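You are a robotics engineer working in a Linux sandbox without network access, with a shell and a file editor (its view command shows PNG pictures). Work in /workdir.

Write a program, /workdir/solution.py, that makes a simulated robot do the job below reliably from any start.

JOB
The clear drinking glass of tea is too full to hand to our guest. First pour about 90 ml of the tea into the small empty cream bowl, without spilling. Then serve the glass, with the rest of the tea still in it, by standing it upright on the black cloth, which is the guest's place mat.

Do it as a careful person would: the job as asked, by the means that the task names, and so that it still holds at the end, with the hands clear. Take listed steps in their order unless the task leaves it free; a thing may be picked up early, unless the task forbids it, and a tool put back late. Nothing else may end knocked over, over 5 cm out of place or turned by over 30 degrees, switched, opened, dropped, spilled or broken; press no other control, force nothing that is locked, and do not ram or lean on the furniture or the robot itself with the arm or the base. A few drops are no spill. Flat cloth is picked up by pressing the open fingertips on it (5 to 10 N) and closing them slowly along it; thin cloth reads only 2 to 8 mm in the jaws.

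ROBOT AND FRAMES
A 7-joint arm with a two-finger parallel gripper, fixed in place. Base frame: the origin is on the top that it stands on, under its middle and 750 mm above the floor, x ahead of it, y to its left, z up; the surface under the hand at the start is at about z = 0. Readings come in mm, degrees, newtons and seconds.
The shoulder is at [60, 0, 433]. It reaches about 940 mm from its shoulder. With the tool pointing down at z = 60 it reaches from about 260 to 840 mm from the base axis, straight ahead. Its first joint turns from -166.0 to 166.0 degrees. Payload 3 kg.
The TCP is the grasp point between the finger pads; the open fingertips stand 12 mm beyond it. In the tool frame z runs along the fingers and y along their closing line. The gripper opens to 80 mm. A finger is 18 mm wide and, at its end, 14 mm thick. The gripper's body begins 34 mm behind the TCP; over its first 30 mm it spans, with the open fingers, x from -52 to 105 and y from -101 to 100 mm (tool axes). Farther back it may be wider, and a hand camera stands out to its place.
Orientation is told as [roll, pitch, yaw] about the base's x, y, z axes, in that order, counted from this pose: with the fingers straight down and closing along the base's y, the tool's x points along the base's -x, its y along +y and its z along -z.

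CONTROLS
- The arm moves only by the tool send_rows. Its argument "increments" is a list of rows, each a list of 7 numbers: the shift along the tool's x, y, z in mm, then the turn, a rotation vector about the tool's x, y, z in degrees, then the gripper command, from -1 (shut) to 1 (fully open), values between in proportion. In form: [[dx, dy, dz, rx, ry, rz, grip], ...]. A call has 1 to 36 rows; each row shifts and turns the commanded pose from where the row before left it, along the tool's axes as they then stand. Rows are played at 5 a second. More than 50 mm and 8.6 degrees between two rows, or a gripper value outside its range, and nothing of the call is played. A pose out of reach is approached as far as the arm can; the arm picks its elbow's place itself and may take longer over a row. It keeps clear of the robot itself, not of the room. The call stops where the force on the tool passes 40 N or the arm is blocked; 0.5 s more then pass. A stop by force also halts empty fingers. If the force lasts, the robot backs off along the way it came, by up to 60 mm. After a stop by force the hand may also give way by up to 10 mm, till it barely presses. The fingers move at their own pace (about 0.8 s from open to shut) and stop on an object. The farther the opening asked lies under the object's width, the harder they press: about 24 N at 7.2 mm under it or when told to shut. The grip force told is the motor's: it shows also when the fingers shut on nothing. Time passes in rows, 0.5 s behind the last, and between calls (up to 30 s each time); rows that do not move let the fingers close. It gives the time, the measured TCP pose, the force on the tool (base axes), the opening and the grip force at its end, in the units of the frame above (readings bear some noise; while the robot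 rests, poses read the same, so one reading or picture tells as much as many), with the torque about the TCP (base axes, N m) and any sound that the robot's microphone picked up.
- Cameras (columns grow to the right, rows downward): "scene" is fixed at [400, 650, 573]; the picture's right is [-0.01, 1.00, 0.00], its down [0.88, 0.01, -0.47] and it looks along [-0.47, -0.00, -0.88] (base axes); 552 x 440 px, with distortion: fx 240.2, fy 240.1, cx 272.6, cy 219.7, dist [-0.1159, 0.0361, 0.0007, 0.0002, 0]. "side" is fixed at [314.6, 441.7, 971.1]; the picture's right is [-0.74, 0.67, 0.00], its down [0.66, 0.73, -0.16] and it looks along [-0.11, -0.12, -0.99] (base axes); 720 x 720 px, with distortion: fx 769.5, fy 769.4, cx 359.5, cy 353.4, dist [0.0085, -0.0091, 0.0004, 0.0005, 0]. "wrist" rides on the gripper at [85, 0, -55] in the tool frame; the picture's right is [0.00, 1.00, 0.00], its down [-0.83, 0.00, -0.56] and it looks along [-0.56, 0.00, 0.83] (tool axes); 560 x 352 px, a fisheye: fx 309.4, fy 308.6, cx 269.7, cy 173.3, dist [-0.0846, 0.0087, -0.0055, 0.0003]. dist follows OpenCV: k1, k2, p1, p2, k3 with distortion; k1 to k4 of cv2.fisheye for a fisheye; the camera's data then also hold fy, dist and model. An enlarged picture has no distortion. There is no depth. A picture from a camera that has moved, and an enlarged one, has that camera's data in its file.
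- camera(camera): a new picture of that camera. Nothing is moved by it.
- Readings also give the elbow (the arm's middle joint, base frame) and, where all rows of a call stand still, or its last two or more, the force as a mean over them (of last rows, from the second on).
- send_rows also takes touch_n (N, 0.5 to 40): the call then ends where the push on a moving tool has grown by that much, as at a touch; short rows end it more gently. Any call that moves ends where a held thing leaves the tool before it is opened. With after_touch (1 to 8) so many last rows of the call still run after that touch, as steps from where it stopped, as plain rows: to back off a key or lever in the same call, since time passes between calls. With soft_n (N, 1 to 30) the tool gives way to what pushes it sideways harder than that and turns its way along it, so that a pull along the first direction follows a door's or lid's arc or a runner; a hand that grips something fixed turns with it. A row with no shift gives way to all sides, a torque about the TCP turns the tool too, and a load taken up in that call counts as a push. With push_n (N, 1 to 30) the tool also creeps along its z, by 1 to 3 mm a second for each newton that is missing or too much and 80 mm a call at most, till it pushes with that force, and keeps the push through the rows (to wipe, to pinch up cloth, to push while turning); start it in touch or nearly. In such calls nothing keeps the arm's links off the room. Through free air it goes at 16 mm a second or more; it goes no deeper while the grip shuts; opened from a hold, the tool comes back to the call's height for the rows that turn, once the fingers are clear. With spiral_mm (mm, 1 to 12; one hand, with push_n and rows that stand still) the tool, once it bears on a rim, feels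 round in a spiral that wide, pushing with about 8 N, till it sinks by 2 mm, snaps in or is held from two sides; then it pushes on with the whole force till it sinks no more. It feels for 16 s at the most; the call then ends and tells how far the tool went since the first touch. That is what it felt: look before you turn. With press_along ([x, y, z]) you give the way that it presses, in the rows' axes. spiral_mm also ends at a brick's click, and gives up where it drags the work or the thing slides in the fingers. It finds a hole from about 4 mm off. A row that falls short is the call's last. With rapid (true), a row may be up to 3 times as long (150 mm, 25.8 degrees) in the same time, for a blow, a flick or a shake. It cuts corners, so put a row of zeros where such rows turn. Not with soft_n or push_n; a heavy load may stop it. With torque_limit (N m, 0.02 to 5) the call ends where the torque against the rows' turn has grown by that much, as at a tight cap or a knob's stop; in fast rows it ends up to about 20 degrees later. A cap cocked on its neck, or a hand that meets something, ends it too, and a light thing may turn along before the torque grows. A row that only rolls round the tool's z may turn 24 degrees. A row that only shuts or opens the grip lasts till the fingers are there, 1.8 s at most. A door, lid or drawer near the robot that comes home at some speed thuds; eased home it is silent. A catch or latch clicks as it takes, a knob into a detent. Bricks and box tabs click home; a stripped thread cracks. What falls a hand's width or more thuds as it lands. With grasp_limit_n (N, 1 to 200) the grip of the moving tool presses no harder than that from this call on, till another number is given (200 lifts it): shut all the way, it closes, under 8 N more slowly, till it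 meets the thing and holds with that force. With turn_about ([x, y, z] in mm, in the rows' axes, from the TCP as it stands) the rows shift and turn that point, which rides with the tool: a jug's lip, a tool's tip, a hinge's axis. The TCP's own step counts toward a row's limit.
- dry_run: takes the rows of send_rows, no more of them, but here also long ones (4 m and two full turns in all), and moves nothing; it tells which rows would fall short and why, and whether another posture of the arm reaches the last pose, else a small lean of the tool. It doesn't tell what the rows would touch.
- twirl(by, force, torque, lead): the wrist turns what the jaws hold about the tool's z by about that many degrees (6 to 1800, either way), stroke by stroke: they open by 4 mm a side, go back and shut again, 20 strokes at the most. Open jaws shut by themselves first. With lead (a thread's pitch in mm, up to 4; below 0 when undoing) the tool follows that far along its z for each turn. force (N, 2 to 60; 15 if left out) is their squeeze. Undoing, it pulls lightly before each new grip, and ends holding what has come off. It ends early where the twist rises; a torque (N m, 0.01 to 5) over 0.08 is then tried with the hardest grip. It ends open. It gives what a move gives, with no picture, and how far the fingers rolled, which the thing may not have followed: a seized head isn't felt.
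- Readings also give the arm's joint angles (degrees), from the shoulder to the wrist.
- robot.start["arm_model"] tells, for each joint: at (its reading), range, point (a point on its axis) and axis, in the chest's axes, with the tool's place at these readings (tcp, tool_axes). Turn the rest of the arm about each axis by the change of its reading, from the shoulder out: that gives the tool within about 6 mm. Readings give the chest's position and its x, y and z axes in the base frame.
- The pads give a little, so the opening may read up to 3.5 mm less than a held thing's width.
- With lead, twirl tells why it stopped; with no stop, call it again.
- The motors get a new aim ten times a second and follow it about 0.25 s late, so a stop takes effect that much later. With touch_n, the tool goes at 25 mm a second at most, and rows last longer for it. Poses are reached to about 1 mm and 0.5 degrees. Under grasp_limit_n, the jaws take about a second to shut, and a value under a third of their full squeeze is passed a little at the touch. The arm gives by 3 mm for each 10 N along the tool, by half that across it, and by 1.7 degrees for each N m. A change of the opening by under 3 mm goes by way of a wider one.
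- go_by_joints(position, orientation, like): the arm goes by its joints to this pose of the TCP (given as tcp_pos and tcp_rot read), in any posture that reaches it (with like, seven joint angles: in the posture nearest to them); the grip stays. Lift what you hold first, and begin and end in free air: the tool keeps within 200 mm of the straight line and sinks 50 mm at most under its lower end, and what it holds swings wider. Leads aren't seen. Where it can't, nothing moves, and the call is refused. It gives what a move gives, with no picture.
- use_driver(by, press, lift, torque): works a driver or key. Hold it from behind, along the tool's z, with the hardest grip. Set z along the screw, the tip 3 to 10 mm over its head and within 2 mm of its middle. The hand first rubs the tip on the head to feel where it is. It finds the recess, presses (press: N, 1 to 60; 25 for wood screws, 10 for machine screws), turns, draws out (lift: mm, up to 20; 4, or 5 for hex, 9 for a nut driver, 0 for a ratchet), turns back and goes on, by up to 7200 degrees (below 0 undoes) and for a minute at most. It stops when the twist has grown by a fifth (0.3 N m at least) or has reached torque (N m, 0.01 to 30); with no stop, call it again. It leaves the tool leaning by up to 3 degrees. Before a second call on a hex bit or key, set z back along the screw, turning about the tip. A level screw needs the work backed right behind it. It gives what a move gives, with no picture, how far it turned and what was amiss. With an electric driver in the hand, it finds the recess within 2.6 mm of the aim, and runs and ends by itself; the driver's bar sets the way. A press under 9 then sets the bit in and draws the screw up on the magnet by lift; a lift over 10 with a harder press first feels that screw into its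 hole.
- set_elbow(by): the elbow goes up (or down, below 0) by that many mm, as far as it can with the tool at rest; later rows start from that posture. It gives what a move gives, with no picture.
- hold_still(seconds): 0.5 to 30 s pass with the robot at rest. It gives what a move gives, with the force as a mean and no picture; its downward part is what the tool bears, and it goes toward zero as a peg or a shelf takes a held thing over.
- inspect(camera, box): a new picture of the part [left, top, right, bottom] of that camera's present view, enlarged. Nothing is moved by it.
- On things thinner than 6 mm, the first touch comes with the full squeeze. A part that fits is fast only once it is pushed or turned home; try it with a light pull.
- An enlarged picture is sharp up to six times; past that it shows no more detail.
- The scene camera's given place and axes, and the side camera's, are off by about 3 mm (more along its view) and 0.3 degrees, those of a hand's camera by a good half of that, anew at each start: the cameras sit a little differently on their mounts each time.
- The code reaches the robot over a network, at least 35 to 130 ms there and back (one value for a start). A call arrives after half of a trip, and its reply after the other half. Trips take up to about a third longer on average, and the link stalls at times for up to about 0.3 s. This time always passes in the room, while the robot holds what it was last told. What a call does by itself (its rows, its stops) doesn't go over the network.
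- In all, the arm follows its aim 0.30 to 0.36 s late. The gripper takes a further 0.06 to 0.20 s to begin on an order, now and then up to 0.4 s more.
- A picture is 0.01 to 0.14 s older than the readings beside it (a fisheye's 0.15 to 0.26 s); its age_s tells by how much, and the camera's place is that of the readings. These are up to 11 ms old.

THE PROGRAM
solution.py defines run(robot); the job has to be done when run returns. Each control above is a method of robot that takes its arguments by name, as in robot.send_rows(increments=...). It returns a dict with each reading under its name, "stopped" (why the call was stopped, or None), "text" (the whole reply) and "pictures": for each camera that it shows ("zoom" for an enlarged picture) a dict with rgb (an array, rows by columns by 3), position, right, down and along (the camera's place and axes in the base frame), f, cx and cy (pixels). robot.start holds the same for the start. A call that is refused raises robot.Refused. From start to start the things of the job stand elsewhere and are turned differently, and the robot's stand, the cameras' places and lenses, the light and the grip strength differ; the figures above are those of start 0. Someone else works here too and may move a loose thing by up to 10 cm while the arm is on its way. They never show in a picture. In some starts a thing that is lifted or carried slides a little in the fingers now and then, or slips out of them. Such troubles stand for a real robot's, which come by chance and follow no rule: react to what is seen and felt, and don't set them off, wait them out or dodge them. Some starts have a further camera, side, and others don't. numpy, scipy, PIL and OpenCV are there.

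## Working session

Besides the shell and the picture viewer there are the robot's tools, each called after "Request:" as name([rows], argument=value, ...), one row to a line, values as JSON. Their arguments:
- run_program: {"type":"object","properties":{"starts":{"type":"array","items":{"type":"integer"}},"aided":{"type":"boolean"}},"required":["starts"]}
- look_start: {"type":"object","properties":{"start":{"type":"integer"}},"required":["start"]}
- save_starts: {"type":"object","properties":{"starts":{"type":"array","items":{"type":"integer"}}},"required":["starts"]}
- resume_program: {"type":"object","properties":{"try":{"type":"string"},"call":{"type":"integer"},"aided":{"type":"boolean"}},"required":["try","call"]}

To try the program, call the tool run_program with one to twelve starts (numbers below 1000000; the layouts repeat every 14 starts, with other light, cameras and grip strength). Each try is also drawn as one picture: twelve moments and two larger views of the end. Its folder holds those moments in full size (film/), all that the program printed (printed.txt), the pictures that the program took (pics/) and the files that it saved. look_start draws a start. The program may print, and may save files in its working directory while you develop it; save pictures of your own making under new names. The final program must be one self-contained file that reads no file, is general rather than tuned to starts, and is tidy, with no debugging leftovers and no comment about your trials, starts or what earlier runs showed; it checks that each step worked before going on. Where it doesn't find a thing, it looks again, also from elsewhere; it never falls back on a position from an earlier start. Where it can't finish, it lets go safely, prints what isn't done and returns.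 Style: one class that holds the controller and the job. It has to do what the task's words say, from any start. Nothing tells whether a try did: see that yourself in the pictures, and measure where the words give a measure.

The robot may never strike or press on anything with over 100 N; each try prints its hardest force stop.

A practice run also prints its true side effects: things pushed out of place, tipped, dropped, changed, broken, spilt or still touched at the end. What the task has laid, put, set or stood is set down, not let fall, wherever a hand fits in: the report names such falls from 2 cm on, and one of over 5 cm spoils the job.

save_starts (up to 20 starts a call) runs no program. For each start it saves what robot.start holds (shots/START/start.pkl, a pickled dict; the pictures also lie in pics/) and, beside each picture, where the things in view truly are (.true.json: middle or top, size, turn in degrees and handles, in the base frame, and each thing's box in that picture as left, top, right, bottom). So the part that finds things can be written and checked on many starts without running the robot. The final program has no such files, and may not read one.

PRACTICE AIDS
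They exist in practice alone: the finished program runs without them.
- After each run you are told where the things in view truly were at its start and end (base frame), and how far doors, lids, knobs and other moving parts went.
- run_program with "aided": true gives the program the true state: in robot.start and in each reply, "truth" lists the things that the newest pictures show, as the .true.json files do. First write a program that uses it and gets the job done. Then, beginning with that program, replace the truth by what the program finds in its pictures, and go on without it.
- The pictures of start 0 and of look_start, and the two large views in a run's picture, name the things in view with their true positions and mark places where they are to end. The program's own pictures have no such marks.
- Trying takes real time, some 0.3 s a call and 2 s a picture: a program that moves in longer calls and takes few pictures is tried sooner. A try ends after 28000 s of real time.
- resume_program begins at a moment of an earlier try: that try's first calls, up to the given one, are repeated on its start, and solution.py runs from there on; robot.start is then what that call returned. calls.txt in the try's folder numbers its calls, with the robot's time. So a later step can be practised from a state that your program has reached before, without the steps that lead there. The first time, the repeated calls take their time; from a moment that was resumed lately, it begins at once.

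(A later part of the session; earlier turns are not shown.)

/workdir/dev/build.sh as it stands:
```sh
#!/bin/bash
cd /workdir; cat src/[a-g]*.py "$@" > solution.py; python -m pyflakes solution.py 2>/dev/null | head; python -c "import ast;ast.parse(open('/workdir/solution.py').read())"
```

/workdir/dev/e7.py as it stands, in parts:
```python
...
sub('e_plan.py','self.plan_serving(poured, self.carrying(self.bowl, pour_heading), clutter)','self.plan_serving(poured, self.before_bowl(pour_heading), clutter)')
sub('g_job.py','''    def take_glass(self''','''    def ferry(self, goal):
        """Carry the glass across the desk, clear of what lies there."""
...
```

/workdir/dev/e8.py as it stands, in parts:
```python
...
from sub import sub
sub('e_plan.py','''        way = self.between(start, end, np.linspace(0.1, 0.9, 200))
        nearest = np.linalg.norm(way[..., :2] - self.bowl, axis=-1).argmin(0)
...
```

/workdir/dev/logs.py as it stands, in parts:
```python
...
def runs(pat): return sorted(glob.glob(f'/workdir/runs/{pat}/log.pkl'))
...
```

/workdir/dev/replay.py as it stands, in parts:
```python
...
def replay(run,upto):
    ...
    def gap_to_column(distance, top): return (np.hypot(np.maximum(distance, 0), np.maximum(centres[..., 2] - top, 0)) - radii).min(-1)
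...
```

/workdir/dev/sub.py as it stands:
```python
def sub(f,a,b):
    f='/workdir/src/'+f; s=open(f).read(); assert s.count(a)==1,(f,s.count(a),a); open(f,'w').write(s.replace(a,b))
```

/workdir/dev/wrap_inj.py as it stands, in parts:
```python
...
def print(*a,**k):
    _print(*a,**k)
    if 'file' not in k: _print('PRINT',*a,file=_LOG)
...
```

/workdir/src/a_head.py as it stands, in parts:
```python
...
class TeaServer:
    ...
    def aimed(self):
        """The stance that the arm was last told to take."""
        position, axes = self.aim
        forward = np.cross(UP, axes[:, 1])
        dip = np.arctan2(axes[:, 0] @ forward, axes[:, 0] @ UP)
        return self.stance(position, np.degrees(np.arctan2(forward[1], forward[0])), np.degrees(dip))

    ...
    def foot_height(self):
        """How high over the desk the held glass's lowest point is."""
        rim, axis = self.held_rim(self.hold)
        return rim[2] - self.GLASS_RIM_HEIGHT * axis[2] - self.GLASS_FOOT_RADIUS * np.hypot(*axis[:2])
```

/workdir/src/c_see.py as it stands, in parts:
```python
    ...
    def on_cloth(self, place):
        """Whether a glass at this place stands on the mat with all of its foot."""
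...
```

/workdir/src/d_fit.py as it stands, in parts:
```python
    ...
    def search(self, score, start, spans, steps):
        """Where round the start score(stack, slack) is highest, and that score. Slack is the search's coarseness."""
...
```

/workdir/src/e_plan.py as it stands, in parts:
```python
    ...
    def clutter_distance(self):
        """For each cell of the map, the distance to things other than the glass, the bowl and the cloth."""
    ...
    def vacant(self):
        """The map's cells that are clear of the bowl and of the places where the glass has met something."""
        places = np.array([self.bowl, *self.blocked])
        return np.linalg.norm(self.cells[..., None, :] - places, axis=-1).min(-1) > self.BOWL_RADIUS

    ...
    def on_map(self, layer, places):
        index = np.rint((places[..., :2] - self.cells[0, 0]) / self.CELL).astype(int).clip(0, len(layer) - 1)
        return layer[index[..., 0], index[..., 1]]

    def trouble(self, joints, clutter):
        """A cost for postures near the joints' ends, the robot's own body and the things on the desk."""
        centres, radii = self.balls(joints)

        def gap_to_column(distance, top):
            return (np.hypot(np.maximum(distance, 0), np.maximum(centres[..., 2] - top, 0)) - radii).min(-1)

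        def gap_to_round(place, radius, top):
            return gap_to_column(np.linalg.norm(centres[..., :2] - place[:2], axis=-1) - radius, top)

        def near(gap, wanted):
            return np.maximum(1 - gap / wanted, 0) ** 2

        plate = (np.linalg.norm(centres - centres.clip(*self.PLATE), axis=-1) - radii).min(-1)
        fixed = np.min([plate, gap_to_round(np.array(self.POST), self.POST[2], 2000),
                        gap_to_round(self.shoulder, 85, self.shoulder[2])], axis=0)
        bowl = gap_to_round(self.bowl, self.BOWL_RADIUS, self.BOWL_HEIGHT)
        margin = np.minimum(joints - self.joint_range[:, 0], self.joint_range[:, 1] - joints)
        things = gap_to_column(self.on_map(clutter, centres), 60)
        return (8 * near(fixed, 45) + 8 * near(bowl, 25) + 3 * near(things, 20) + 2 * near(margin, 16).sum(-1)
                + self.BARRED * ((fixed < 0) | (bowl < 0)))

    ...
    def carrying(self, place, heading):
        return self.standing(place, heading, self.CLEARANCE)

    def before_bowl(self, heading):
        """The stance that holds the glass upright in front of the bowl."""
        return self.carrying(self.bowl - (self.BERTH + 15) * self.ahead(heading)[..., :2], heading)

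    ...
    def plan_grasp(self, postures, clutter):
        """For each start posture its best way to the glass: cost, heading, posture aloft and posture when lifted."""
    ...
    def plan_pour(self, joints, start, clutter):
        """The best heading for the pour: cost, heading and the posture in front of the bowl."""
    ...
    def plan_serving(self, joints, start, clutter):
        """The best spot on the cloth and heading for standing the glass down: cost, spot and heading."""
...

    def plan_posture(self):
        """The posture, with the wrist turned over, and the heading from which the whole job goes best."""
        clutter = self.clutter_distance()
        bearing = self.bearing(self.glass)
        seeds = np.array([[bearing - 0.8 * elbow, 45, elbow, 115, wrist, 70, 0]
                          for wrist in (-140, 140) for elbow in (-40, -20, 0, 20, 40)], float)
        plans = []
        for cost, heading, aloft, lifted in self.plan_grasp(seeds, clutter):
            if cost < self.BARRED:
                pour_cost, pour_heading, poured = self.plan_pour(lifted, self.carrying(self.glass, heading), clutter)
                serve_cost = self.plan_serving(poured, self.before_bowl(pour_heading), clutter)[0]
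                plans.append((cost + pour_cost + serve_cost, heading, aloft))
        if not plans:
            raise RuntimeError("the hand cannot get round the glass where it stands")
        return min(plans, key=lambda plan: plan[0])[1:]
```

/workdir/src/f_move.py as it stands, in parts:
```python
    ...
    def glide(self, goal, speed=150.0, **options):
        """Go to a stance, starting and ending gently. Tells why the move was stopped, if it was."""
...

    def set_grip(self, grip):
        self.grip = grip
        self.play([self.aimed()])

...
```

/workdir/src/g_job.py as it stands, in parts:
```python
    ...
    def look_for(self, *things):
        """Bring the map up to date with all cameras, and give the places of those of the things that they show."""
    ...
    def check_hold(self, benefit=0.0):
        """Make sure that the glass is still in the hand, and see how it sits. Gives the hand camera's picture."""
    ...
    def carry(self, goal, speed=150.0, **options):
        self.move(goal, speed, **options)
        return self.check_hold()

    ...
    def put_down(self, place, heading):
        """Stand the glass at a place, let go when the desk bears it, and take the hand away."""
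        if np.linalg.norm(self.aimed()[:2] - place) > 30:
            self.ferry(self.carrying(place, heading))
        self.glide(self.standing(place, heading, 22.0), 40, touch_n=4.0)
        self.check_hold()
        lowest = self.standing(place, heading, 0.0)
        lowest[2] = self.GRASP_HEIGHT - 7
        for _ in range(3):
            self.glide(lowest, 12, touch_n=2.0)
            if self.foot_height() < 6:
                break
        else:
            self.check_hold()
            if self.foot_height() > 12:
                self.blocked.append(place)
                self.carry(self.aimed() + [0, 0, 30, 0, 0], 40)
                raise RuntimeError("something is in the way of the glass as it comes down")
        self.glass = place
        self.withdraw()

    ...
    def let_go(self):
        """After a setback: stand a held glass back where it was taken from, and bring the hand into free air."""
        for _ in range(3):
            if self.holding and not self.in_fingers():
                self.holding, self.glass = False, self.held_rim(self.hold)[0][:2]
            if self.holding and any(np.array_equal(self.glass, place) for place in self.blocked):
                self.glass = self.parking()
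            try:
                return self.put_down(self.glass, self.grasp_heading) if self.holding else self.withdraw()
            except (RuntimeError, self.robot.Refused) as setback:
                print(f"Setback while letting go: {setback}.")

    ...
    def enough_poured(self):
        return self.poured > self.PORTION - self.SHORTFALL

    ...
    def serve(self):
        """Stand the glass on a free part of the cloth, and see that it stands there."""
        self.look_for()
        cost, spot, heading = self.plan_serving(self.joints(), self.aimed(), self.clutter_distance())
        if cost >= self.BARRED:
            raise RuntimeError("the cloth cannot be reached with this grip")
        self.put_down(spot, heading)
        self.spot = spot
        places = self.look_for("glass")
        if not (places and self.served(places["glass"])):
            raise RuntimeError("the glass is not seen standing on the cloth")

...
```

```bash
cd /workdir; grep -h "leant\|blocked" runs/020_start155/log.txt | cut -c150-420; python - <<'E'
import sys; sys.path.insert(0,'dev')
from sub import sub
sub('g_job.py','''        for _ in range(3):
            self.glide(lowest, 12, touch_n=2.0)
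            if self.foot_height() < 6:
                break
        else:
            self.check_hold()
            if self.foot_height() > 12:
                self.blocked.append(place)
                self.carry(self.aimed() + [0, 0, 30, 0, 0], 40)
                raise RuntimeError("something is in the way of the glass as it comes down")
''','''        for _ in range(3):
            if self.foot_height() > 6 and not self.arm_touches():
                self.glide(lowest, 12, touch_n=2.0)
        self.check_hold()
        if self.foot_height() > 12:
            self.blocked.append(place)
            self.carry(self.aimed() + [0, 0, 30, 0, 0], 40)
            raise RuntimeError("something is in the way as the glass comes down")
''')
sub('f_move.py','''    def set_grip(self, grip):
''','''    def arm_touches(self):
        """Whether the last move told of a touch that was not the tool's."""
        return any(words in self.now["text"] for words in ("leant on", "arm was blocked"))

    def set_grip(self, grip):
''')
sub('g_job.py','''            if self.holding and any(np.array_equal(self.glass, place) for place in self.blocked):
''','''            if self.holding and not self.on_map(self.vacant(), self.glass):
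''')
sub('g_job.py','''        self.look_for()
        cost, spot, heading = self.plan_serving(self.joints(), self.aimed(), self.clutter_distance())
        if cost >= self.BARRED:
            raise RuntimeError("the cloth cannot be reached with this grip")
        self.put_down(spot, heading)
''','''        self.look_for()
        if self.on_cloth(self.glass):
            spot, heading = self.glass, self.grasp_heading
        else:
            cost, spot, heading = self.plan_serving(self.joints(), self.aimed(), self.clutter_distance())
            if cost >= self.BARRED:
                raise RuntimeError("the cloth cannot be reached with this grip")
        self.put_down(spot, heading)
''')
sub('g_job.py','''        """Stand the glass on a free part of the cloth, and see that it stands there."""''','''        """Stand the glass on a free part of the cloth, or back where it was on it, and see that it stands there."""''')
sub('e_plan.py','''        """The posture, with the wrist turned over, and the heading from which the whole job goes best."""''','''        """The heading and the posture, with the wrist turned over, from which the rest of the job goes best."""''')
sub('e_plan.py','''        for cost, heading, aloft, lifted in self.plan_grasp(seeds, clutter):
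            if cost < self.BARRED:
                pour_cost, pour_heading, poured = self.plan_pour(lifted, self.carrying(self.glass, heading), clutter)
                serve_cost = self.plan_serving(poured, self.before_bowl(pour_heading), clutter)[0]
                plans.append((cost + pour_cost + serve_cost, heading, aloft))
''','''        for cost, heading, aloft, joints in self.plan_grasp(seeds, clutter):
            if cost >= self.BARRED:
                continue
            stance = self.carrying(self.glass, heading)
            if not self.enough_poured():
                pour_cost, pour_heading, joints = self.plan_pour(joints, stance, clutter)
                cost, stance = cost + pour_cost, self.before_bowl(pour_heading)
            if not self.on_cloth(self.glass):
                cost += self.plan_serving(joints, stance, clutter)[0]
            plans.append((cost, heading, aloft))
''')
E
grep -H "plan_serving" runs/01[5-9]*/log.txt | awk -F'[(,]' '$2>2.5' | cut -c6-110
```

```text
 5 N']
.1, -3.6] w 74.4 18.3 ['the wrist leant on something, up to 46 N', 'hardest press of base, trunk or arm so far: 36 N', 'stops so far: 1']
.6, -3.2] w 74.4 18.6 ['the wrist leant on something, up to 47 N', 'hardest press of base, trunk or arm so far: 39 N', 'stops so far: 2']
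.2, -2.9] w 74.4 19.0 ['the wrist leant on something, up to 47 N', 'hardest press of base, trunk or arm so far: 39 N', 'stops so far: 3']
17 N', 'hardest press of base, trunk or arm so far: 39 N', 'stops so far: 3']
015_start144/log.txt:    #37 plan_serving -> (4.98, [0.0, 420.1], 158.13) 
015_start144/log.txt:    #37 plan_serving -> (7.88, [80.0, 540.1], 77.88) 
015_start144/log.txt:    #37 plan_serving -> (3.51, [100.0, 520.1], 25.60) 
015_start144/log.txt:    #37 plan_serving -> (2.85, [100.0, 520.1], 25.60) 
015_start144/log.txt:    #37 plan_serving -> (2.85, [100.0, 520.1], 25.60) 
017_start144/log.txt:    #93 plan_serving -> (3.88, [100.0, 540.1], 65.76) 
018_start144/log.txt:    #79 plan_serving -> (3.02, [120.0, 540.1], 63.66) 
018_start144/log.txt:    #133 plan_serving -> (3.24, [140.0, 520.1], 41.25) 
018_start144/log.txt:    #174 plan_serving -> (3.01, [120.0, 540.1], 63.66) 
018_start169/log.txt:    #132 plan_serving -> (2.62, [100.0, 560.1], 165.91) 
018_start169/log.txt:    #175 plan_serving -> (2.61, [100.0, 560.1], 165.91) 
```

```bash
cd /workdir; python - <<'E'
import sys; sys.path.insert(0,'dev')
from sub import sub
sub('e_plan.py','''        things = gap_to_column(self.on_map(clutter, centres), 60)
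''','''        # The heights of the things are not known. The thick parts of the arm feel no touch and keep further off.
        things = gap_to_column(self.on_map(clutter, centres), np.where(radii > 40, 90, 60))
''')
E
cat > dev/t_s2.py <<'E'
from replay import *
seen=set()
for f in runs('017_*')+runs('016_*'):
    run=f.split('/')[-2]; s=int(run.split('start')[1])
    if s%14 in seen and s%14 not in (1,4): continue
    seen.add(s%14)
    txt=open(f.replace('.pkl','.txt')).read(); c=int(re.search(r'#(\d+) plan_posture',txt).group(1))
    old=[re.findall(n+r' -> \((.{22})',txt)[-1] for n in('plan_posture','plan_serving')]
    t=replay(run,c); t.holding=False; cl=t.clutter_distance()
    h,q=t.plan_posture(); g=t.plan_grasp(q[None],cl)[0]
    pc,ph,pq=t.plan_pour(g[3],t.carrying(t.glass,g[1]),cl); sv=t.plan_serving(pq,t.before_bowl(ph),cl)
    print(run,s%14,'old',old,'\n      new grasp %.1f h%.0f q5 %.0f | pour %.1f h%.0f | serve %.1f %s h%.0f'%(g[0],h,q[4],pc,ph,sv[0],sv[1].round(),sv[2]),flush=True)
E
time python dev/t_s2.py
```

```text
017_start144 4 old ['47.40, [78.5, 21.8, 4.', '3.88, [100.0, 540.1], '] 
      new grasp 0.1 h47 q5 -127 | pour 0.4 h-6 | serve 2.0 [100. 560.] h66
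017_start150 10 old ['104.30, [92.0, 23.7, -', '0.20, [40.1, 500.0], 1'] 
      new grasp 0.1 h104 q5 128 | pour 0.1 h96 | serve 0.3 [ 60. 480.] h140
017_start154 0 old ['128.35, [39.1, 29.1, 3', '0.21, [39.9, 519.9], 1'] 
      new grasp 0.3 h129 q5 76 | pour 0.5 h125 | serve 0.3 [ 60. 480.] h140
017_start159 5 old ['104.22, [63.0, 34.0, -', '0.10, [60.0, 540.2], 1'] 
      new grasp 0.1 h104 q5 114 | pour 0.2 h108 | serve 0.4 [ 80. 500.] h128
017_start160 6 old ['116.46, [32.6, 28.1, 4', '0.16, [20.0, 500.1], 1'] 
      new grasp 0.0 h90 q5 132 | pour 0.5 h134 | serve 1.4 [ 80. 520.] h128
017_start161 7 old ['114.73, [41.4, 26.1, 8', '0.12, [60.2, 539.9], 1'] 
      new grasp 0.2 h115 q5 93 | pour 0.5 h133 | serve 0.9 [ 60. 480.] h140
017_start162 8 old ['121.68, [89.6, 41.2, -', '0.15, [39.9, 500.1], 1'] 
      new grasp 0.2 h97 q5 129 | pour 0.2 h93 | serve 0.3 [ 60. 480.] h140
017_start163 9 old ['112.67, [101.6, 36.9, ', '0.22, [19.9, 500.2], 1'] 
      new grasp 0.1 h103 q5 128 | pour 0.2 h91 | serve 0.3 [ 60. 480.] h140
017_start169 1 old ['91.22, [66.4, 25.1, -2', '0.77, [0.0, 520.1], 17'] 
      new grasp 0.0 h91 q5 135 | pour 0.4 h138 | serve 2.5 [100. 560.] h166
016_start151 11 old ['98.09, [92.7, 38.5, -4', '0.15, [39.9, 499.9], 1'] 
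      new grasp 0.1 h103 q5 120 | pour 0.1 h91 | serve 0.3 [ 60. 480.] h140
016_start152 12 old ['92.70, [85.2, 37.8, -2', '0.14, [20.2, 500.3], 1'] 
      new grasp 1.6 h93 q5 132 | pour 0.2 h100 | serve 0.3 [ 60. 500.] h130
016_start153 13 old ['-8.12, [-15.6, 37.6, -', '0.25, [480.1, -119.9],'] 
      new grasp 3.3 h-8 q5 132 | pour 0.1 h-12 | serve 0.2 [ 480. -120.] h34
016_start155 1 old ['95.85, [83.4, 27.6, -2', '2.11, [100.0, 559.9], '] 
      new grasp 0.0 h91 q5 135 | pour 0.4 h138 | serve 2.3 [100. 560.] h166
016_start156 2 old ['118.85, [53.3, 36.4, -', '0.16, [100.0, 500.1], '] 
      new grasp 0.3 h119 q5 96 | pour 0.3 h108 | serve 0.4 [100. 460.] h135
016_start157 3 old ['48.85, [94.0, 21.2, -1', '0.69, [20.0, 460.0], 1'] 
      new grasp 0.0 h49 q5 -136 | pour 0.4 h-9 | serve 0.7 [ 20. 460.] h175
016_start158 4 old ['102.33, [28.3, 28.3, 3', '0.50, [-0.1, 479.9], 1'] 
      new grasp 0.1 h47 q5 -127 | pour 0.4 h-6 | serve 3.0 [120. 540.] h64
real	5m38.475s
user	5m28.117s
sys	0m6.900s
```

```bash
cd /workdir; dev/build.sh dev/wrap_inj.py; awk 'length>120{print FILENAME": "FNR": "length}' src/*.py
```

```text
(no output)
```

Request:
run_program(starts=[155,158,153], aided=true)

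```text
start 155: the program ran to its end; ended at 227 s after 96 calls; force stops 0; side effects: none; picture: runs/021_start155/film.png
truly, at the start (base frame, mm): brush water glass middle [313.0, 746.0, 46.0], turned 131.0 degrees; brush bowl middle [210.0, 363.0, 23.0], turned -134.0 degrees; work cloth middle [51.0, 500.0, 1.0]
truly, at the end (base frame, mm): brush water glass middle [106.0, 559.0, 47.0], turned -145.0 degrees; brush bowl middle [210.0, 363.0, 23.0], turned -134.0 degrees; work cloth middle [51.0, 500.0, 1.0]; pen case lid middle [-81.0, 500.0, 22.0], turned to -0.0 degrees (shut 0.0, open 115.0); pen case middle [-81.0, 500.0, 7.0], turned 45.0 degrees; sponge middle [188.0, 873.0, 16.0]
truly, parts that move: resin lamp switch slides from 0 (shut) to 12 (open) mm: 0 at the start, 0 to 0 on the way, 0 at the end; resin lamp drawer slides from 0 (shut) to 105 (open) mm: 0 at the start, 0 to 0 on the way, 0 at the end; pen case lid turns from 0 (shut) to 115 (open) degrees: -0 at the start, -0 to -0 on the way, -0 at the end
Setback: INJECT regrasp from the cloth.
Done: about 88 ml are in the bowl, and the glass stands on the cloth.

start 158: the program ran to its end; ended at 198 s after 100 calls; force stops 0; side effects: none; picture: runs/021_start158/film.png
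truly, at the start (base frame, mm): brush water glass middle [288.0, 715.0, 46.0], turned -140.0 degrees; brush bowl middle [256.0, 400.0, 23.0], turned 143.0 degrees; work cloth middle [51.0, 500.0, 1.0]; pen case lid middle [-81.0, 500.0, 22.0], turned to -0.0 degrees (shut 0.0, open 115.0); pen case middle [-81.0, 500.0, 7.0], turned 45.0 degrees; rosy sticker pack middle [-196.0, 353.0, 39.0], turned 0.0 degrees; eraser middle [-148.0, 543.0, 7.0], turned 63.0 degrees; wash washi tape middle [-250.0, 446.0, 73.0], turned -123.0 degrees; landscape sticker pack middle [-203.0, 351.0, 38.0], turned 0.0 degrees; mini glue bottle middle [-173.0, 503.0, 11.0], turned -21.0 degrees; wide cloud washi tape middle [-229.0, 565.0, 79.0], turned 63.0 degrees; pebble sticker pack middle [-198.0, 335.0, 33.0], turned 0.0 degrees; memo flag pack middle [-189.0, 435.0, 1.0], turned -26.0 degrees; memo block middle [-188.0, 483.0, 3.0], turned -29.0 degrees; wide leaf washi tape middle [-246.0, 481.0, 57.0], turned 55.0 degrees; blossom washi tape middle [-270.0, 450.0, 83.0], turned 53.0 degrees
truly, at the end (base frame, mm): brush water glass middle [119.0, 538.0, 47.0], turned -121.0 degrees; brush bowl middle [256.0, 400.0, 23.0], turned 143.0 degrees; work cloth middle [51.0, 499.0, 1.0]; pen case lid middle [-81.0, 500.0, 22.0], turned to -0.0 degrees (shut 0.0, open 115.0); pen case middle [-81.0, 500.0, 7.0], turned 45.0 degrees; rosy sticker pack middle [-196.0, 353.0, 39.0], turned 0.0 degrees; landscape sticker pack middle [-203.0, 351.0, 38.0], turned 0.0 degrees; pebble sticker pack middle [-198.0, 335.0, 33.0], turned 0.0 degrees; mini glue bottle middle [-173.0, 503.0, 11.0], turned -21.0 degrees; memo flag pack middle [-189.0, 435.0, 1.0], turned -26.0 degrees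; wash washi tape middle [-250.0, 446.0, 73.0], turned -123.0 degrees; bunny sticker book middle [-215.0, 357.0, 29.0], turned 0.0 degrees; memo block middle [-188.0, 483.0, 3.0], turned -29.0 degrees; bear sticker book middle [-215.0, 336.0, 27.0], turned 0.0 degrees; glitter washi tape middle [-261.0, 431.0, 69.0], turned -23.0 degrees; wide leaf washi tape middle [-246.0, 481.0, 57.0], turned 55.0 degrees
truly, parts that move: pen case lid turns from 0 (shut) to 115 (open) degrees: -0 at the start, -0 to -0 on the way, -0 at the end; resin lamp switch slides from 0 (shut) to 12 (open) mm: 0 at the start, 0 to 0 on the way, 0 at the end; resin lamp drawer slides from 0 (shut) to 105 (open) mm: 0 at the start, 0 to 0 on the way, 0 at the end
Setback: INJECT regrasp from the cloth.
Done: about 89 ml are in the bowl, and the glass stands on the cloth.

start 153: the program ran to its end; ended at 201 s after 98 calls; force stops 0; side effects: none; picture: runs/021_start153/film.png
truly, at the start (base frame, mm): brush water glass middle [825.0, -412.0, 46.0], turned -78.0 degrees; brush bowl middle [448.0, -491.0, 23.0], turned 146.0 degrees; work cloth middle [500.0, -121.0, 1.0]
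truly, at the end (base frame, mm): brush water glass middle [477.0, -122.0, 47.0], turned -41.0 degrees; brush bowl middle [448.0, -491.0, 23.0], turned 146.0 degrees; work cloth middle [500.0, -121.0, 1.0]; pen case lid middle [500.0, 11.0, 22.0], turned to -0.0 degrees (shut 0.0, open 115.0); pen case middle [500.0, 11.0, 7.0], turned -45.0 degrees; rosy sticker pack middle [353.0, 125.0, 39.0], turned -90.0 degrees; pebble sticker pack middle [335.0, 127.0, 33.0], turned -90.0 degrees; landscape sticker pack middle [351.0, 133.0, 38.0], turned -90.0 degrees; bunny sticker book middle [357.0, 144.0, 29.0], turned -90.0 degrees; checked sticker pack middle [294.0, 139.0, 27.0], turned -90.0 degrees; toadstool sticker book middle [318.0, 144.0, 26.0], turned -90.0 degrees; star sticker book middle [301.0, 144.0, 25.0], turned -90.0 degrees; vine sticker pack middle [370.0, 154.0, 35.0], turned -90.0 degrees; bunny sticker pack middle [318.0, 153.0, 34.0], turned -90.0 degrees; memo flag pack middle [435.0, 118.0, 1.0], turned -116.0 degrees; posy sticker pack middle [298.0, 152.0, 28.0], turned -90.0 degrees
truly, parts that move: resin lamp switch slides from 0 (shut) to 12 (open) mm: 0 at the start, 0 to 0 on the way, 0 at the end; resin lamp drawer slides from 0 (shut) to 105 (open) mm: 0 at the start, 0 to 0 on the way, 0 at the end; pen case lid turns from 0 (shut) to 115 (open) degrees: -0 at the start, -0 to -0 on the way, -0 at the end
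Setback: INJECT regrasp from the cloth.
Done: about 98 ml are in the bowl, and the glass stands on the cloth.
```

```bash
cd /workdir; grep -l "leant\|blocked" runs/021*/log.txt; dev/build.sh; tail -32 solution.py; md5sum solution.py; rm -rf src_v4; cp -r src src_v4
```

```text
        else:
            cost, spot, heading = self.plan_serving(self.joints(), self.aimed(), self.clutter_distance())
            if cost >= self.BARRED:
                raise RuntimeError("the cloth cannot be reached with this grip")
        self.put_down(spot, heading)
        self.spot = spot
        places = self.look_for("glass")
        if not (places and self.served(places["glass"])):
            raise RuntimeError("the glass is not seen standing on the cloth")

    def do_job(self):
        """Take the glass, pour and serve; after a setback let go, look again and do what is still to be done."""
        for _ in range(self.TRIES):
            try:
                self.find_things()
                if not self.served(self.glass):
                    self.take_glass()
                    self.pour()
                    self.serve()
                print(f"Done: about {self.poured:.0f} ml are in the bowl, and the glass stands on the cloth.")
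                return
            except (RuntimeError, self.robot.Refused) as setback:
                print(f"Setback: {setback}.")
                self.let_go()
                if self.holding:
                    print("The glass cannot be set down safely, so the hand keeps hold of it.")
                    break
        print(f"Not done: about {self.poured:.0f} of {self.PORTION:.0f} ml are poured; the glass is not served.")


def run(robot):
    TeaServer(robot).do_job()
58b1e53c81db2421293a01b4f3525119  solution.py
```

Request:
run_program(starts=[1400,1401,1402,1403,1404,1405,1406,1407,1408,1409,1410,1411])

```text
start 1400: the program ran to its end; ended at 132 s after 60 calls; force stops 0; side effects: none; picture: runs/022_start1400/film.png
truly, at the start (base frame, mm): brush water glass middle [302.0, 616.0, 46.0], turned 122.0 degrees; brush bowl middle [354.0, 350.0, 23.0], turned 77.0 degrees; work cloth middle [51.0, 500.0, 1.0]; pen case lid middle [-81.0, 500.0, 22.0], turned to -0.0 degrees (shut 0.0, open 115.0)
truly, at the end (base frame, mm): brush water glass middle [62.0, 478.0, 47.0], turned 128.0 degrees; brush bowl middle [354.0, 350.0, 23.0], turned 77.0 degrees; work cloth middle [51.0, 500.0, 1.0]; pen case lid middle [-81.0, 500.0, 22.0], turned to -0.0 degrees (shut 0.0, open 115.0); pen case middle [-81.0, 500.0, 7.0], turned 45.0 degrees; rosy sticker pack middle [-196.0, 353.0, 39.0], turned 0.0 degrees; pebble sticker pack middle [-198.0, 335.0, 33.0], turned 0.0 degrees; landscape sticker pack middle [-203.0, 351.0, 38.0], turned 0.0 degrees; eraser middle [-148.0, 543.0, 7.0], turned 63.0 degrees; mini glue bottle middle [-173.0, 503.0, 11.0], turned -21.0 degrees; memo flag pack middle [-189.0, 435.0, 1.0],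 turned -26.0 degrees
truly, parts that move: pen case lid turns from 0 (shut) to 115 (open) degrees: -0 at the start, -0 to -0 on the way, -0 at the end; resin lamp switch slides from 0 (shut) to 12 (open) mm: 0 at the start, 0 to 0 on the way, 0 at the end; resin lamp drawer slides from 0 (shut) to 105 (open) mm: 0 at the start, 0 to 0 on the way, 0 at the end
Done: about 86 ml are in the bowl, and the glass stands on the cloth.

start 1401: the program ran to its end; ended at 131 s after 60 calls; force stops 0; side effects: none; picture: runs/022_start1401/film.png
truly, at the start (base frame, mm): brush water glass middle [313.0, 746.0, 46.0], turned 131.0 degrees; brush bowl middle [210.0, 363.0, 23.0], turned -134.0 degrees; work cloth middle [51.0, 500.0, 1.0]
truly, at the end (base frame, mm): brush water glass middle [104.0, 561.0, 47.0], turned -155.0 degrees; brush bowl middle [210.0, 363.0, 23.0], turned -134.0 degrees; work cloth middle [51.0, 499.0, 1.0]; pen case lid middle [-81.0, 500.0, 22.0], turned to -0.0 degrees (shut 0.0, open 115.0); pen case middle [-81.0, 500.0, 7.0], turned 45.0 degrees; sponge middle [188.0, 873.0, 16.0]
truly, parts that move: resin lamp switch slides from 0 (shut) to 12 (open) mm: 0 at the start, 0 to 0 on the way, 0 at the end; resin lamp drawer slides from 0 (shut) to 105 (open) mm: 0 at the start, 0 to 0 on the way, 0 at the end; pen case lid turns from 0 (shut) to 115 (open) degrees: -0 at the start, -0 to -0 on the way, -0 at the end
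Done: about 82 ml are in the bowl, and the glass stands on the cloth.

start 1402: the program ran to its end; ended at 128 s after 60 calls; force stops 0; side effects: none; picture: runs/022_start1402/film.png
truly, at the start (base frame, mm): brush water glass middle [388.0, 670.0, 46.0], turned 156.0 degrees; brush bowl middle [363.0, 409.0, 23.0], turned 81.0 degrees; work cloth middle [122.0, 499.0, 1.0]
truly, at the end (base frame, mm): brush water glass middle [140.0, 499.0, 47.0], turned 143.0 degrees; brush bowl middle [363.0, 409.0, 23.0], turned 81.0 degrees; work cloth middle [122.0, 499.0, 1.0]; pen case lid middle [-10.0, 500.0, 22.0], turned to -0.0 degrees (shut 0.0, open 115.0); pen case middle [-11.0, 500.0, 7.0], turned 45.0 degrees; rosy sticker pack middle [-125.0, 353.0, 39.0], turned 0.0 degrees; pebble sticker pack middle [-127.0, 335.0, 33.0], turned 0.0 degrees; landscape sticker pack middle [-133.0, 351.0, 38.0], turned 0.0 degrees; bunny sticker book middle [-144.0, 357.0, 29.0], turned 0.0 degrees; bear sticker book middle [-144.0, 336.0, 27.0], turned 0.0 degrees; checked sticker pack middle [-139.0, 294.0, 27.0], turned 0.0 degrees; toadstool sticker book middle [-144.0, 318.0, 26.0], turned 0.0 degrees; memo flag pack middle [-118.0, 435.0, 1.0], turned -26.0 degrees; vine sticker pack middle [-154.0, 370.0, 35.0], turned 0.0 degrees; eraser middle [-77.0, 543.0, 7.0], turned 63.0 degrees; star sticker book middle [-144.0, 301.0, 25.0], turned 0.0 degrees
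truly, parts that move: resin lamp switch slides from 0 (shut) to 12 (open) mm: 0 at the start, 0 to 0 on the way, 0 at the end; resin lamp drawer slides from 0 (shut) to 105 (open) mm: 0 at the start, 0 to 0 on the way, 0 at the end; pen case lid turns from 0 (shut) to 115 (open) degrees: -0 at the start, -0 to -0 on the way, -0 at the end
Done: about 88 ml are in the bowl, and the glass stands on the cloth.

start 1403: the program ran to its end; ended at 235 s after 104 calls; force stops 0; side effects: none; picture: runs/022_start1403/film.png
truly, at the start (base frame, mm): brush water glass middle [335.0, 701.0, 46.0], turned 37.0 degrees; brush bowl middle [378.0, 470.0, 23.0], turned 110.0 degrees; work cloth middle [51.0, 500.0, 1.0]
truly, at the end (base frame, mm): brush water glass middle [40.0, 441.0, 47.0], turned 148.0 degrees; brush bowl middle [378.0, 470.0, 23.0], turned 110.0 degrees; work cloth middle [51.0, 499.0, 1.0]; pen case lid middle [-81.0, 500.0, 22.0], turned to -0.0 degrees (shut 0.0, open 115.0); pen case middle [-81.0, 500.0, 7.0], turned 45.0 degrees; eraser middle [-148.0, 543.0, 7.0], turned 63.0 degrees
truly, parts that move: resin lamp switch slides from 0 (shut) to 12 (open) mm: 0 at the start, 0 to 0 on the way, 0 at the end; pen case lid turns from 0 (shut) to 115 (open) degrees: -0 at the start, -0 to -0 on the way, -0 at the end; resin lamp drawer slides from 0 (shut) to 105 (open) mm: 0 at the start, 0 to 0 on the way, 0 at the end
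Setback: the glass has slid too far in the fingers.
Done: about 89 ml are in the bowl, and the glass stands on the cloth.

start 1404: the program ran to its end; ended at 132 s after 60 calls; force stops 0; side effects: none; picture: runs/022_start1404/film.png
truly, at the start (base frame, mm): brush water glass middle [288.0, 715.0, 46.0], turned -140.0 degrees; brush bowl middle [256.0, 400.0, 23.0], turned 143.0 degrees; work cloth middle [51.0, 500.0, 1.0]
truly, at the end (base frame, mm): brush water glass middle [120.0, 538.0, 47.0], turned -124.0 degrees; brush bowl middle [256.0, 400.0, 23.0], turned 143.0 degrees; work cloth middle [51.0, 499.0, 1.0]; pen case lid middle [-81.0, 500.0, 22.0], turned to -0.0 degrees (shut 0.0, open 115.0); pen case middle [-81.0, 500.0, 7.0], turned 45.0 degrees; rosy sticker pack middle [-196.0, 353.0, 39.0], turned 0.0 degrees; landscape sticker pack middle [-203.0, 351.0, 38.0], turned 0.0 degrees; pebble sticker pack middle [-198.0, 335.0, 33.0], turned 0.0 degrees; eraser middle [-148.0, 543.0, 7.0], turned 63.0 degrees; mini glue bottle middle [-173.0, 503.0, 11.0], turned -21.0 degrees; memo flag pack middle [-189.0, 435.0, 1.0], turned -26.0 degrees; bunny sticker book middle [-215.0, 357.0, 29.0], turned 0.0 degrees; narrow dotted washi tape middle [-241.0, 454.0, 63.0], turned 76.0 degrees; vine sticker pack middle [-224.0, 370.0, 35.0], turned 0.0 degrees; wash washi tape middle [-250.0, 446.0, 73.0], turned -123.0 degrees; memo block middle [-188.0, 483.0, 3.0], turned -29.0 degrees
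truly, parts that move: resin lamp switch slides from 0 (shut) to 12 (open) mm: 0 at the start, 0 to 0 on the way, 0 at the end; pen case lid turns from 0 (shut) to 115 (open) degrees: -0 at the start, -0 to -0 on the way, -0 at the end; resin lamp drawer slides from 0 (shut) to 105 (open) mm: 0 at the start, 0 to 0 on the way, 0 at the end
Done: about 86 ml are in the bowl, and the glass stands on the cloth.

start 1405: the program ran to its end; ended at 128 s after 60 calls; force stops 0; side effects: none; picture: runs/022_start1405/film.png
truly, at the start (base frame, mm): brush water glass middle [349.0, 765.0, 46.0], turned -83.0 degrees; brush bowl middle [335.0, 433.0, 23.0], turned -29.0 degrees; work cloth middle [86.0, 535.0, 1.0]
truly, at the end (base frame, mm): brush water glass middle [84.0, 497.0, 47.0], turned -56.0 degrees; brush bowl middle [335.0, 433.0, 23.0], turned -29.0 degrees; work cloth middle [86.0, 535.0, 1.0]; pen case lid middle [-46.0, 535.0, 22.0], turned to -0.0 degrees (shut 0.0, open 115.0); pen case middle [-46.0, 535.0, 7.0], turned 45.0 degrees; rosy sticker pack middle [-161.0, 388.0, 39.0], turned 0.0 degrees; pebble sticker pack middle [-162.0, 370.0, 33.0], turned 0.0 degrees; landscape sticker pack middle [-168.0, 386.0, 38.0], turned 0.0 degrees; checked sticker pack middle [-174.0, 330.0, 27.0], turned 0.0 degrees; star sticker book middle [-179.0, 336.0, 25.0], turned 0.0 degrees; vine sticker pack middle [-189.0, 406.0, 35.0], turned 0.0 degrees; memo flag pack middle [-154.0, 471.0, 1.0], turned -26.0 degrees; bunny sticker pack middle [-188.0, 353.0, 34.0], turned 0.0 degrees; posy sticker pack middle [-187.0, 334.0, 28.0], turned 0.0 degrees; eraser middle [-113.0, 579.0, 7.0], turned 63.0 degrees; sticker tub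 middle [-188.0, 362.0, 33.0], turned 0.0 degrees
truly, parts that move: resin lamp switch slides from 0 (shut) to 12 (open) mm: 0 at the start, 0 to 0 on the way, 0 at the end; resin lamp drawer slides from 0 (shut) to 105 (open) mm: 0 at the start, 0 to 0 on the way, 0 at the end; pen case lid turns from 0 (shut) to 115 (open) degrees: -0 at the start, -0 to -0 on the way, -0 at the end
Done: about 95 ml are in the bowl, and the glass stands on the cloth.

start 1406: the program ran to its end; ended at 139 s after 61 calls; force stops 0; side effects: none; picture: runs/022_start1406/film.png
truly, at the start (base frame, mm): brush water glass middle [339.0, 773.0, 46.0], turned 161.0 degrees; brush bowl middle [300.0, 393.0, 23.0], turned 129.0 degrees; work cloth middle [51.0, 500.0, 1.0]; pen case lid middle [-81.0, 500.0, 22.0], turned to -0.0 degrees (shut 0.0, open 115.0); pen case middle [-81.0, 500.0, 7.0], turned 45.0 degrees; wide cloud washi tape middle [-229.0, 565.0, 79.0], turned 63.0 degrees; wide garden washi tape middle [-258.0, 542.0, 88.0], turned 25.0 degrees; eraser middle [-148.0, 543.0, 7.0], turned 63.0 degrees; wide moss washi tape middle [-239.0, 525.0, 59.0], turned 40.0 degrees; open-fronted desk box middle [-164.0, 640.0, 32.0], turned 44.0 degrees; narrow dotted washi tape middle [-241.0, 454.0, 63.0], turned 76.0 degrees; wash washi tape middle [-250.0, 446.0, 73.0], turned -123.0 degrees; mini glue bottle middle [-173.0, 503.0, 11.0], turned -21.0 degrees; mini memo pad middle [-166.0, 559.0, 6.0], turned 63.0 degrees; wide leaf washi tape middle [-246.0, 481.0, 57.0], turned 55.0 degrees; blossom washi tape middle [-270.0, 450.0, 83.0], turned 53.0 degrees
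truly, at the end (base frame, mm): brush water glass middle [62.0, 498.0, 47.0], turned -162.0 degrees; brush bowl middle [300.0, 393.0, 23.0], turned 129.0 degrees; work cloth middle [51.0, 500.0, 1.0]; pen case lid middle [-81.0, 500.0, 22.0], turned to -0.0 degrees (shut 0.0, open 115.0); pen case middle [-81.0, 500.0, 7.0], turned 45.0 degrees; rosy sticker pack middle [-196.0, 353.0, 39.0], turned 0.0 degrees; pebble sticker pack middle [-198.0, 335.0, 33.0], turned 0.0 degrees; landscape sticker pack middle [-203.0, 351.0, 38.0], turned 0.0 degrees; eraser middle [-148.0, 543.0, 7.0], turned 63.0 degrees; bunny sticker book middle [-215.0, 357.0, 29.0], turned 0.0 degrees; memo flag pack middle [-189.0, 435.0, 1.0], turned -26.0 degrees; bear sticker book middle [-215.0, 336.0, 27.0], turned 0.0 degrees; checked sticker pack middle [-210.0, 294.0, 27.0], turned 0.0 degrees; mini glue bottle middle [-173.0, 503.0, 11.0], turned -21.0 degrees; toadstool sticker book middle [-214.0, 318.0, 26.0], turned 0.0 degrees; vine sticker pack middle [-224.0, 370.0, 35.0], turned 0.0 degrees
truly, parts that move: pen case lid turns from 0 (shut) to 115 (open) degrees: -0 at the start, -0 to -0 on the way, -0 at the end; resin lamp switch slides from 0 (shut) to 12 (open) mm: 0 at the start, 0 to 0 on the way, 0 at the end; resin lamp drawer slides from 0 (shut) to 105 (open) mm: 0 at the start, 0 to 0 on the way, 0 at the end
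Done: about 86 ml are in the bowl, and the glass stands on the cloth.

start 1407: the program ran to its end; ended at 43 s after 120 calls; force stops 0; side effects: none; picture: runs/022_start1407/film.png
truly, at the start (base frame, mm): brush water glass middle [306.0, 675.0, 46.0], turned 47.0 degrees; brush bowl middle [306.0, 399.0, 23.0], turned -139.0 degrees; work cloth middle [86.0, 535.0, 1.0]; rosy sticker pack middle [-161.0, 388.0, 39.0], turned 0.0 degrees; landscape sticker pack middle [-168.0, 386.0, 38.0], turned 0.0 degrees; pebble sticker pack middle [-162.0, 370.0, 33.0], turned 0.0 degrees; checked sticker pack middle [-174.0, 330.0, 27.0], turned 0.0 degrees; bunny sticker pack middle [-188.0, 353.0, 34.0], turned 0.0 degrees; posy sticker pack middle [-187.0, 334.0, 28.0], turned 0.0 degrees; star sticker book middle [-179.0, 336.0, 25.0], turned 0.0 degrees; thank-you sticker pack middle [-203.0, 372.0, 38.0], turned 0.0 degrees; rosebud sticker pack middle [-190.0, 326.0, 27.0], turned 0.0 degrees; sprig sticker pack middle [-194.0, 330.0, 26.0], turned 0.0 degrees; tulip sticker pack middle [-194.0, 324.0, 26.0], turned 0.0 degrees; bunny sticker book middle [-179.0, 392.0, 29.0], turned 0.0 degrees; flower sticker pack middle [-209.0, 369.0, 36.0], turned 0.0 degrees
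truly, at the end (base frame, mm): brush water glass middle [306.0, 675.0, 46.0], turned 47.0 degrees; brush bowl middle [306.0, 399.0, 23.0], turned -139.0 degrees; work cloth middle [86.0, 535.0, 1.0]; rosy sticker pack middle [-161.0, 388.0, 39.0], turned 0.0 degrees; landscape sticker pack middle [-168.0, 386.0, 38.0], turned 0.0 degrees; pebble sticker pack middle [-162.0, 370.0, 33.0], turned 0.0 degrees; checked sticker pack middle [-174.0, 330.0, 27.0], turned 0.0 degrees; bunny sticker pack middle [-188.0, 353.0, 34.0], turned 0.0 degrees; posy sticker pack middle [-187.0, 334.0, 28.0], turned 0.0 degrees; star sticker book middle [-179.0, 336.0, 25.0], turned 0.0 degrees; thank-you sticker pack middle [-203.0, 372.0, 38.0], turned 0.0 degrees; rosebud sticker pack middle [-190.0, 326.0, 27.0], turned 0.0 degrees; sprig sticker pack middle [-194.0, 330.0, 26.0], turned 0.0 degrees; tulip sticker pack middle [-194.0, 324.0, 26.0], turned 0.0 degrees; bunny sticker book middle [-179.0, 392.0, 29.0], turned 0.0 degrees; flower sticker pack middle [-209.0, 369.0, 36.0], turned 0.0 degrees
Setback: no cloth is to be seen standing on the desk.
Setback: no cloth is to be seen standing on the desk.
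Setback: no cloth is to be seen standing on the desk.
Setback: no cloth is to be seen standing on the desk.
Setback: no cloth is to be seen standing on the desk.
Setback: no cloth is to be seen standing on the desk.
Setback: no cloth is to be seen standing on the desk.
Setback: no cloth is to be seen standing on the desk.
Setback: no cloth is to be seen standing on the desk.
Setback: no cloth is to be seen standing on the desk.
Setback: no cloth is to be seen standing on the desk.
Setback: no cloth is to be seen standing on the desk.
Not done: about 0 of 90 ml are poured; the glass is not served.

start 1408: the program ran to its end; ended at 136 s after 60 calls; force stops 0; side effects: none; picture: runs/022_start1408/film.png
truly, at the start (base frame, mm): brush water glass middle [291.0, 701.0, 46.0], turned -80.0 degrees; brush bowl middle [397.0, 379.0, 23.0], turned -112.0 degrees; work cloth middle [51.0, 500.0, 1.0]
truly, at the end (base frame, mm): brush water glass middle [63.0, 480.0, 47.0], turned -61.0 degrees; brush bowl middle [397.0, 379.0, 23.0], turned -112.0 degrees; work cloth middle [51.0, 500.0, 1.0]; pen case lid middle [-81.0, 500.0, 22.0], turned to -0.0 degrees (shut 0.0, open 115.0); pen case middle [-81.0, 500.0, 7.0], turned 45.0 degrees; rosy sticker pack middle [-196.0, 353.0, 39.0], turned 0.0 degrees; pebble sticker pack middle [-198.0, 335.0, 33.0], turned 0.0 degrees; landscape sticker pack middle [-203.0, 351.0, 38.0], turned 0.0 degrees; eraser middle [-148.0, 543.0, 7.0], turned 63.0 degrees
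truly, parts that move: resin lamp switch slides from 0 (shut) to 12 (open) mm: 0 at the start, 0 to 0 on the way, 0 at the end; resin lamp drawer slides from 0 (shut) to 105 (open) mm: 0 at the start, 0 to 0 on the way, 0 at the end; pen case lid turns from 0 (shut) to 115 (open) degrees: -0 at the start, -0 to -0 on the way, -0 at the end
Done: about 86 ml are in the bowl, and the glass stands on the cloth.

start 1409: the program ran to its end; ended at 309 s after 136 calls; force stops 0; side effects: none; picture: runs/022_start1409/film.png
truly, at the start (base frame, mm): brush water glass middle [229.0, 765.0, 46.0], turned -95.0 degrees; brush bowl middle [395.0, 416.0, 23.0], turned -163.0 degrees; work cloth middle [51.0, 500.0, 1.0]; wide garden washi tape middle [-258.0, 542.0, 88.0], turned 25.0 degrees; wide cloud washi tape middle [-229.0, 565.0, 79.0], turned 63.0 degrees; blossom washi tape middle [-270.0, 450.0, 83.0], turned 53.0 degrees; wash washi tape middle [-250.0, 446.0, 73.0], turned -123.0 degrees; narrow dotted washi tape middle [-241.0, 454.0, 63.0], turned 76.0 degrees; wide moss washi tape middle [-239.0, 525.0, 59.0], turned 40.0 degrees; wide leaf washi tape middle [-246.0, 481.0, 57.0], turned 55.0 degrees; wide heart washi tape middle [-279.0, 538.0, 72.0], turned 42.0 degrees; glitter washi tape middle [-262.0, 431.0, 69.0], turned -23.0 degrees; berry washi tape middle [-279.0, 502.0, 62.0], turned 50.0 degrees; dahlia washi tape middle [-300.0, 470.0, 73.0], turned 71.0 degrees; narrow plain washi tape middle [-244.0, 498.0, 48.0], turned 2.0 degrees; wide candy washi tape middle [-316.0, 519.0, 76.0], turned 27.0 degrees
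truly, at the end (base frame, mm): brush water glass middle [63.0, 477.0, 47.0], turned -65.0 degrees; brush bowl middle [395.0, 416.0, 23.0], turned -163.0 degrees; work cloth middle [51.0, 500.0, 1.0]; pen case lid middle [-81.0, 500.0, 22.0], turned to -0.0 degrees (shut 0.0, open 115.0); pen case middle [-81.0, 500.0, 7.0], turned 45.0 degrees; rosy sticker pack middle [-196.0, 353.0, 39.0], turned 0.0 degrees; pebble sticker pack middle [-198.0, 335.0, 33.0], turned 0.0 degrees; landscape sticker pack middle [-203.0, 351.0, 38.0], turned 0.0 degrees; eraser middle [-148.0, 543.0, 7.0], turned 63.0 degrees
truly, parts that move: resin lamp switch slides from 0 (shut) to 12 (open) mm: 0 at the start, 0 to 0 on the way, 0 at the end; resin lamp drawer slides from 0 (shut) to 105 (open) mm: 0 at the start, 0 to 0 on the way, 0 at the end; pen case lid turns from 0 (shut) to 115 (open) degrees: -0 at the start, -0 to -0 on the way, -0 at the end
Setback: the glass has slid too far in the fingers.
Setback: the hand was stopped in row 11: the held thing left the tool; the commanded pose is now the measured one.
Done: about 89 ml are in the bowl, and the glass stands on the cloth.

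start 1410: the program ran to its end; ended at 132 s after 60 calls; force stops 0; side effects: none; picture: runs/022_start1410/film.png
truly, at the start (base frame, mm): brush water glass middle [206.0, 750.0, 46.0], turned 118.0 degrees; brush bowl middle [378.0, 474.0, 23.0], turned 133.0 degrees; work cloth middle [51.0, 500.0, 1.0]; pen case lid middle [-81.0, 500.0, 22.0], turned to -0.0 degrees (shut 0.0, open 115.0)
truly, at the end (base frame, mm): brush water glass middle [40.0, 459.0, 47.0], turned 160.0 degrees; brush bowl middle [378.0, 474.0, 23.0], turned 133.0 degrees; work cloth middle [51.0, 500.0, 1.0]; pen case lid middle [-81.0, 500.0, 22.0], turned to -0.0 degrees (shut 0.0, open 115.0); pen case middle [-81.0, 500.0, 7.0], turned 45.0 degrees; rosy sticker pack middle [-196.0, 353.0, 39.0], turned 0.0 degrees; pebble sticker pack middle [-198.0, 335.0, 33.0], turned 0.0 degrees; landscape sticker pack middle [-203.0, 351.0, 38.0], turned 0.0 degrees; eraser middle [-148.0, 543.0, 7.0], turned 63.0 degrees; memo flag pack middle [-189.0, 435.0, 1.0], turned -26.0 degrees; bunny sticker book middle [-215.0, 357.0, 29.0], turned 0.0 degrees; bear sticker book middle [-215.0, 336.0, 27.0], turned 0.0 degrees; mini glue bottle middle [-173.0, 503.0, 11.0], turned -21.0 degrees; checked sticker pack middle [-210.0, 294.0, 27.0], turned 0.0 degrees; toadstool sticker book middle [-214.0, 318.0, 26.0], turned 0.0 degrees; vine sticker pack middle [-224.0, 370.0, 35.0], turned 0.0 degrees
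truly, parts that move: pen case lid turns from 0 (shut) to 115 (open) degrees: -0 at the start, -0 to -0 on the way, -0 at the end; resin lamp switch slides from 0 (shut) to 12 (open) mm: 0 at the start, 0 to 0 on the way, 0 at the end; resin lamp drawer slides from 0 (shut) to 105 (open) mm: 0 at the start, 0 to 0 on the way, 0 at the end
Done: about 86 ml are in the bowl, and the glass stands on the cloth.

start 1411: the program ran to its end; ended at 134 s after 60 calls; force stops 0; side effects: none; picture: runs/022_start1411/film.png
truly, at the start (base frame, mm): brush water glass middle [359.0, 751.0, 46.0], turned -159.0 degrees; brush bowl middle [377.0, 392.0, 23.0], turned 133.0 degrees; work cloth middle [51.0, 500.0, 1.0]
truly, at the end (base frame, mm): brush water glass middle [62.0, 478.0, 47.0], turned -122.0 degrees; brush bowl middle [377.0, 392.0, 23.0], turned 133.0 degrees; work cloth middle [51.0, 500.0, 1.0]; pen case lid middle [-81.0, 500.0, 22.0], turned to -0.0 degrees (shut 0.0, open 115.0); pen case middle [-81.0, 500.0, 7.0], turned 45.0 degrees; rosy sticker pack middle [-196.0, 353.0, 39.0], turned 0.0 degrees; pebble sticker pack middle [-198.0, 335.0, 33.0], turned 0.0 degrees; landscape sticker pack middle [-203.0, 351.0, 38.0], turned 0.0 degrees; eraser middle [-148.0, 543.0, 7.0], turned 63.0 degrees
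truly, parts that move: resin lamp switch slides from 0 (shut) to 12 (open) mm: 0 at the start, 0 to 0 on the way, 0 at the end; resin lamp drawer slides from 0 (shut) to 105 (open) mm: 0 at the start, 0 to 0 on the way, 0 at the end; pen case lid turns from 0 (shut) to 115 (open) degrees: -0 at the start, -0 to -0 on the way, -0 at the end
Done: about 87 ml are in the bowl, and the glass stands on the cloth.
```

```bash
cd /workdir; head -14 runs/022_start1407/calls.txt | cut -c1-420; ls runs/022_start1407/pics | head -8
```

```text
1 0.1 s camera
2 0.3 s camera
3 0.4 s camera
4 2.7 s inspect
5 3.3 s inspect
6 4.2 s camera
7 4.4 s camera
8 4.5 s camera
9 6.4 s inspect
10 6.9 s inspect
11 7.9 s camera
12 8.0 s camera
13 8.2 s camera
14 10.2 s inspect
000_scene.json
000_scene.png
000_side.json
000_side.png
000_wrist.json
000_wrist.png
001_side.json
001_side.png
```

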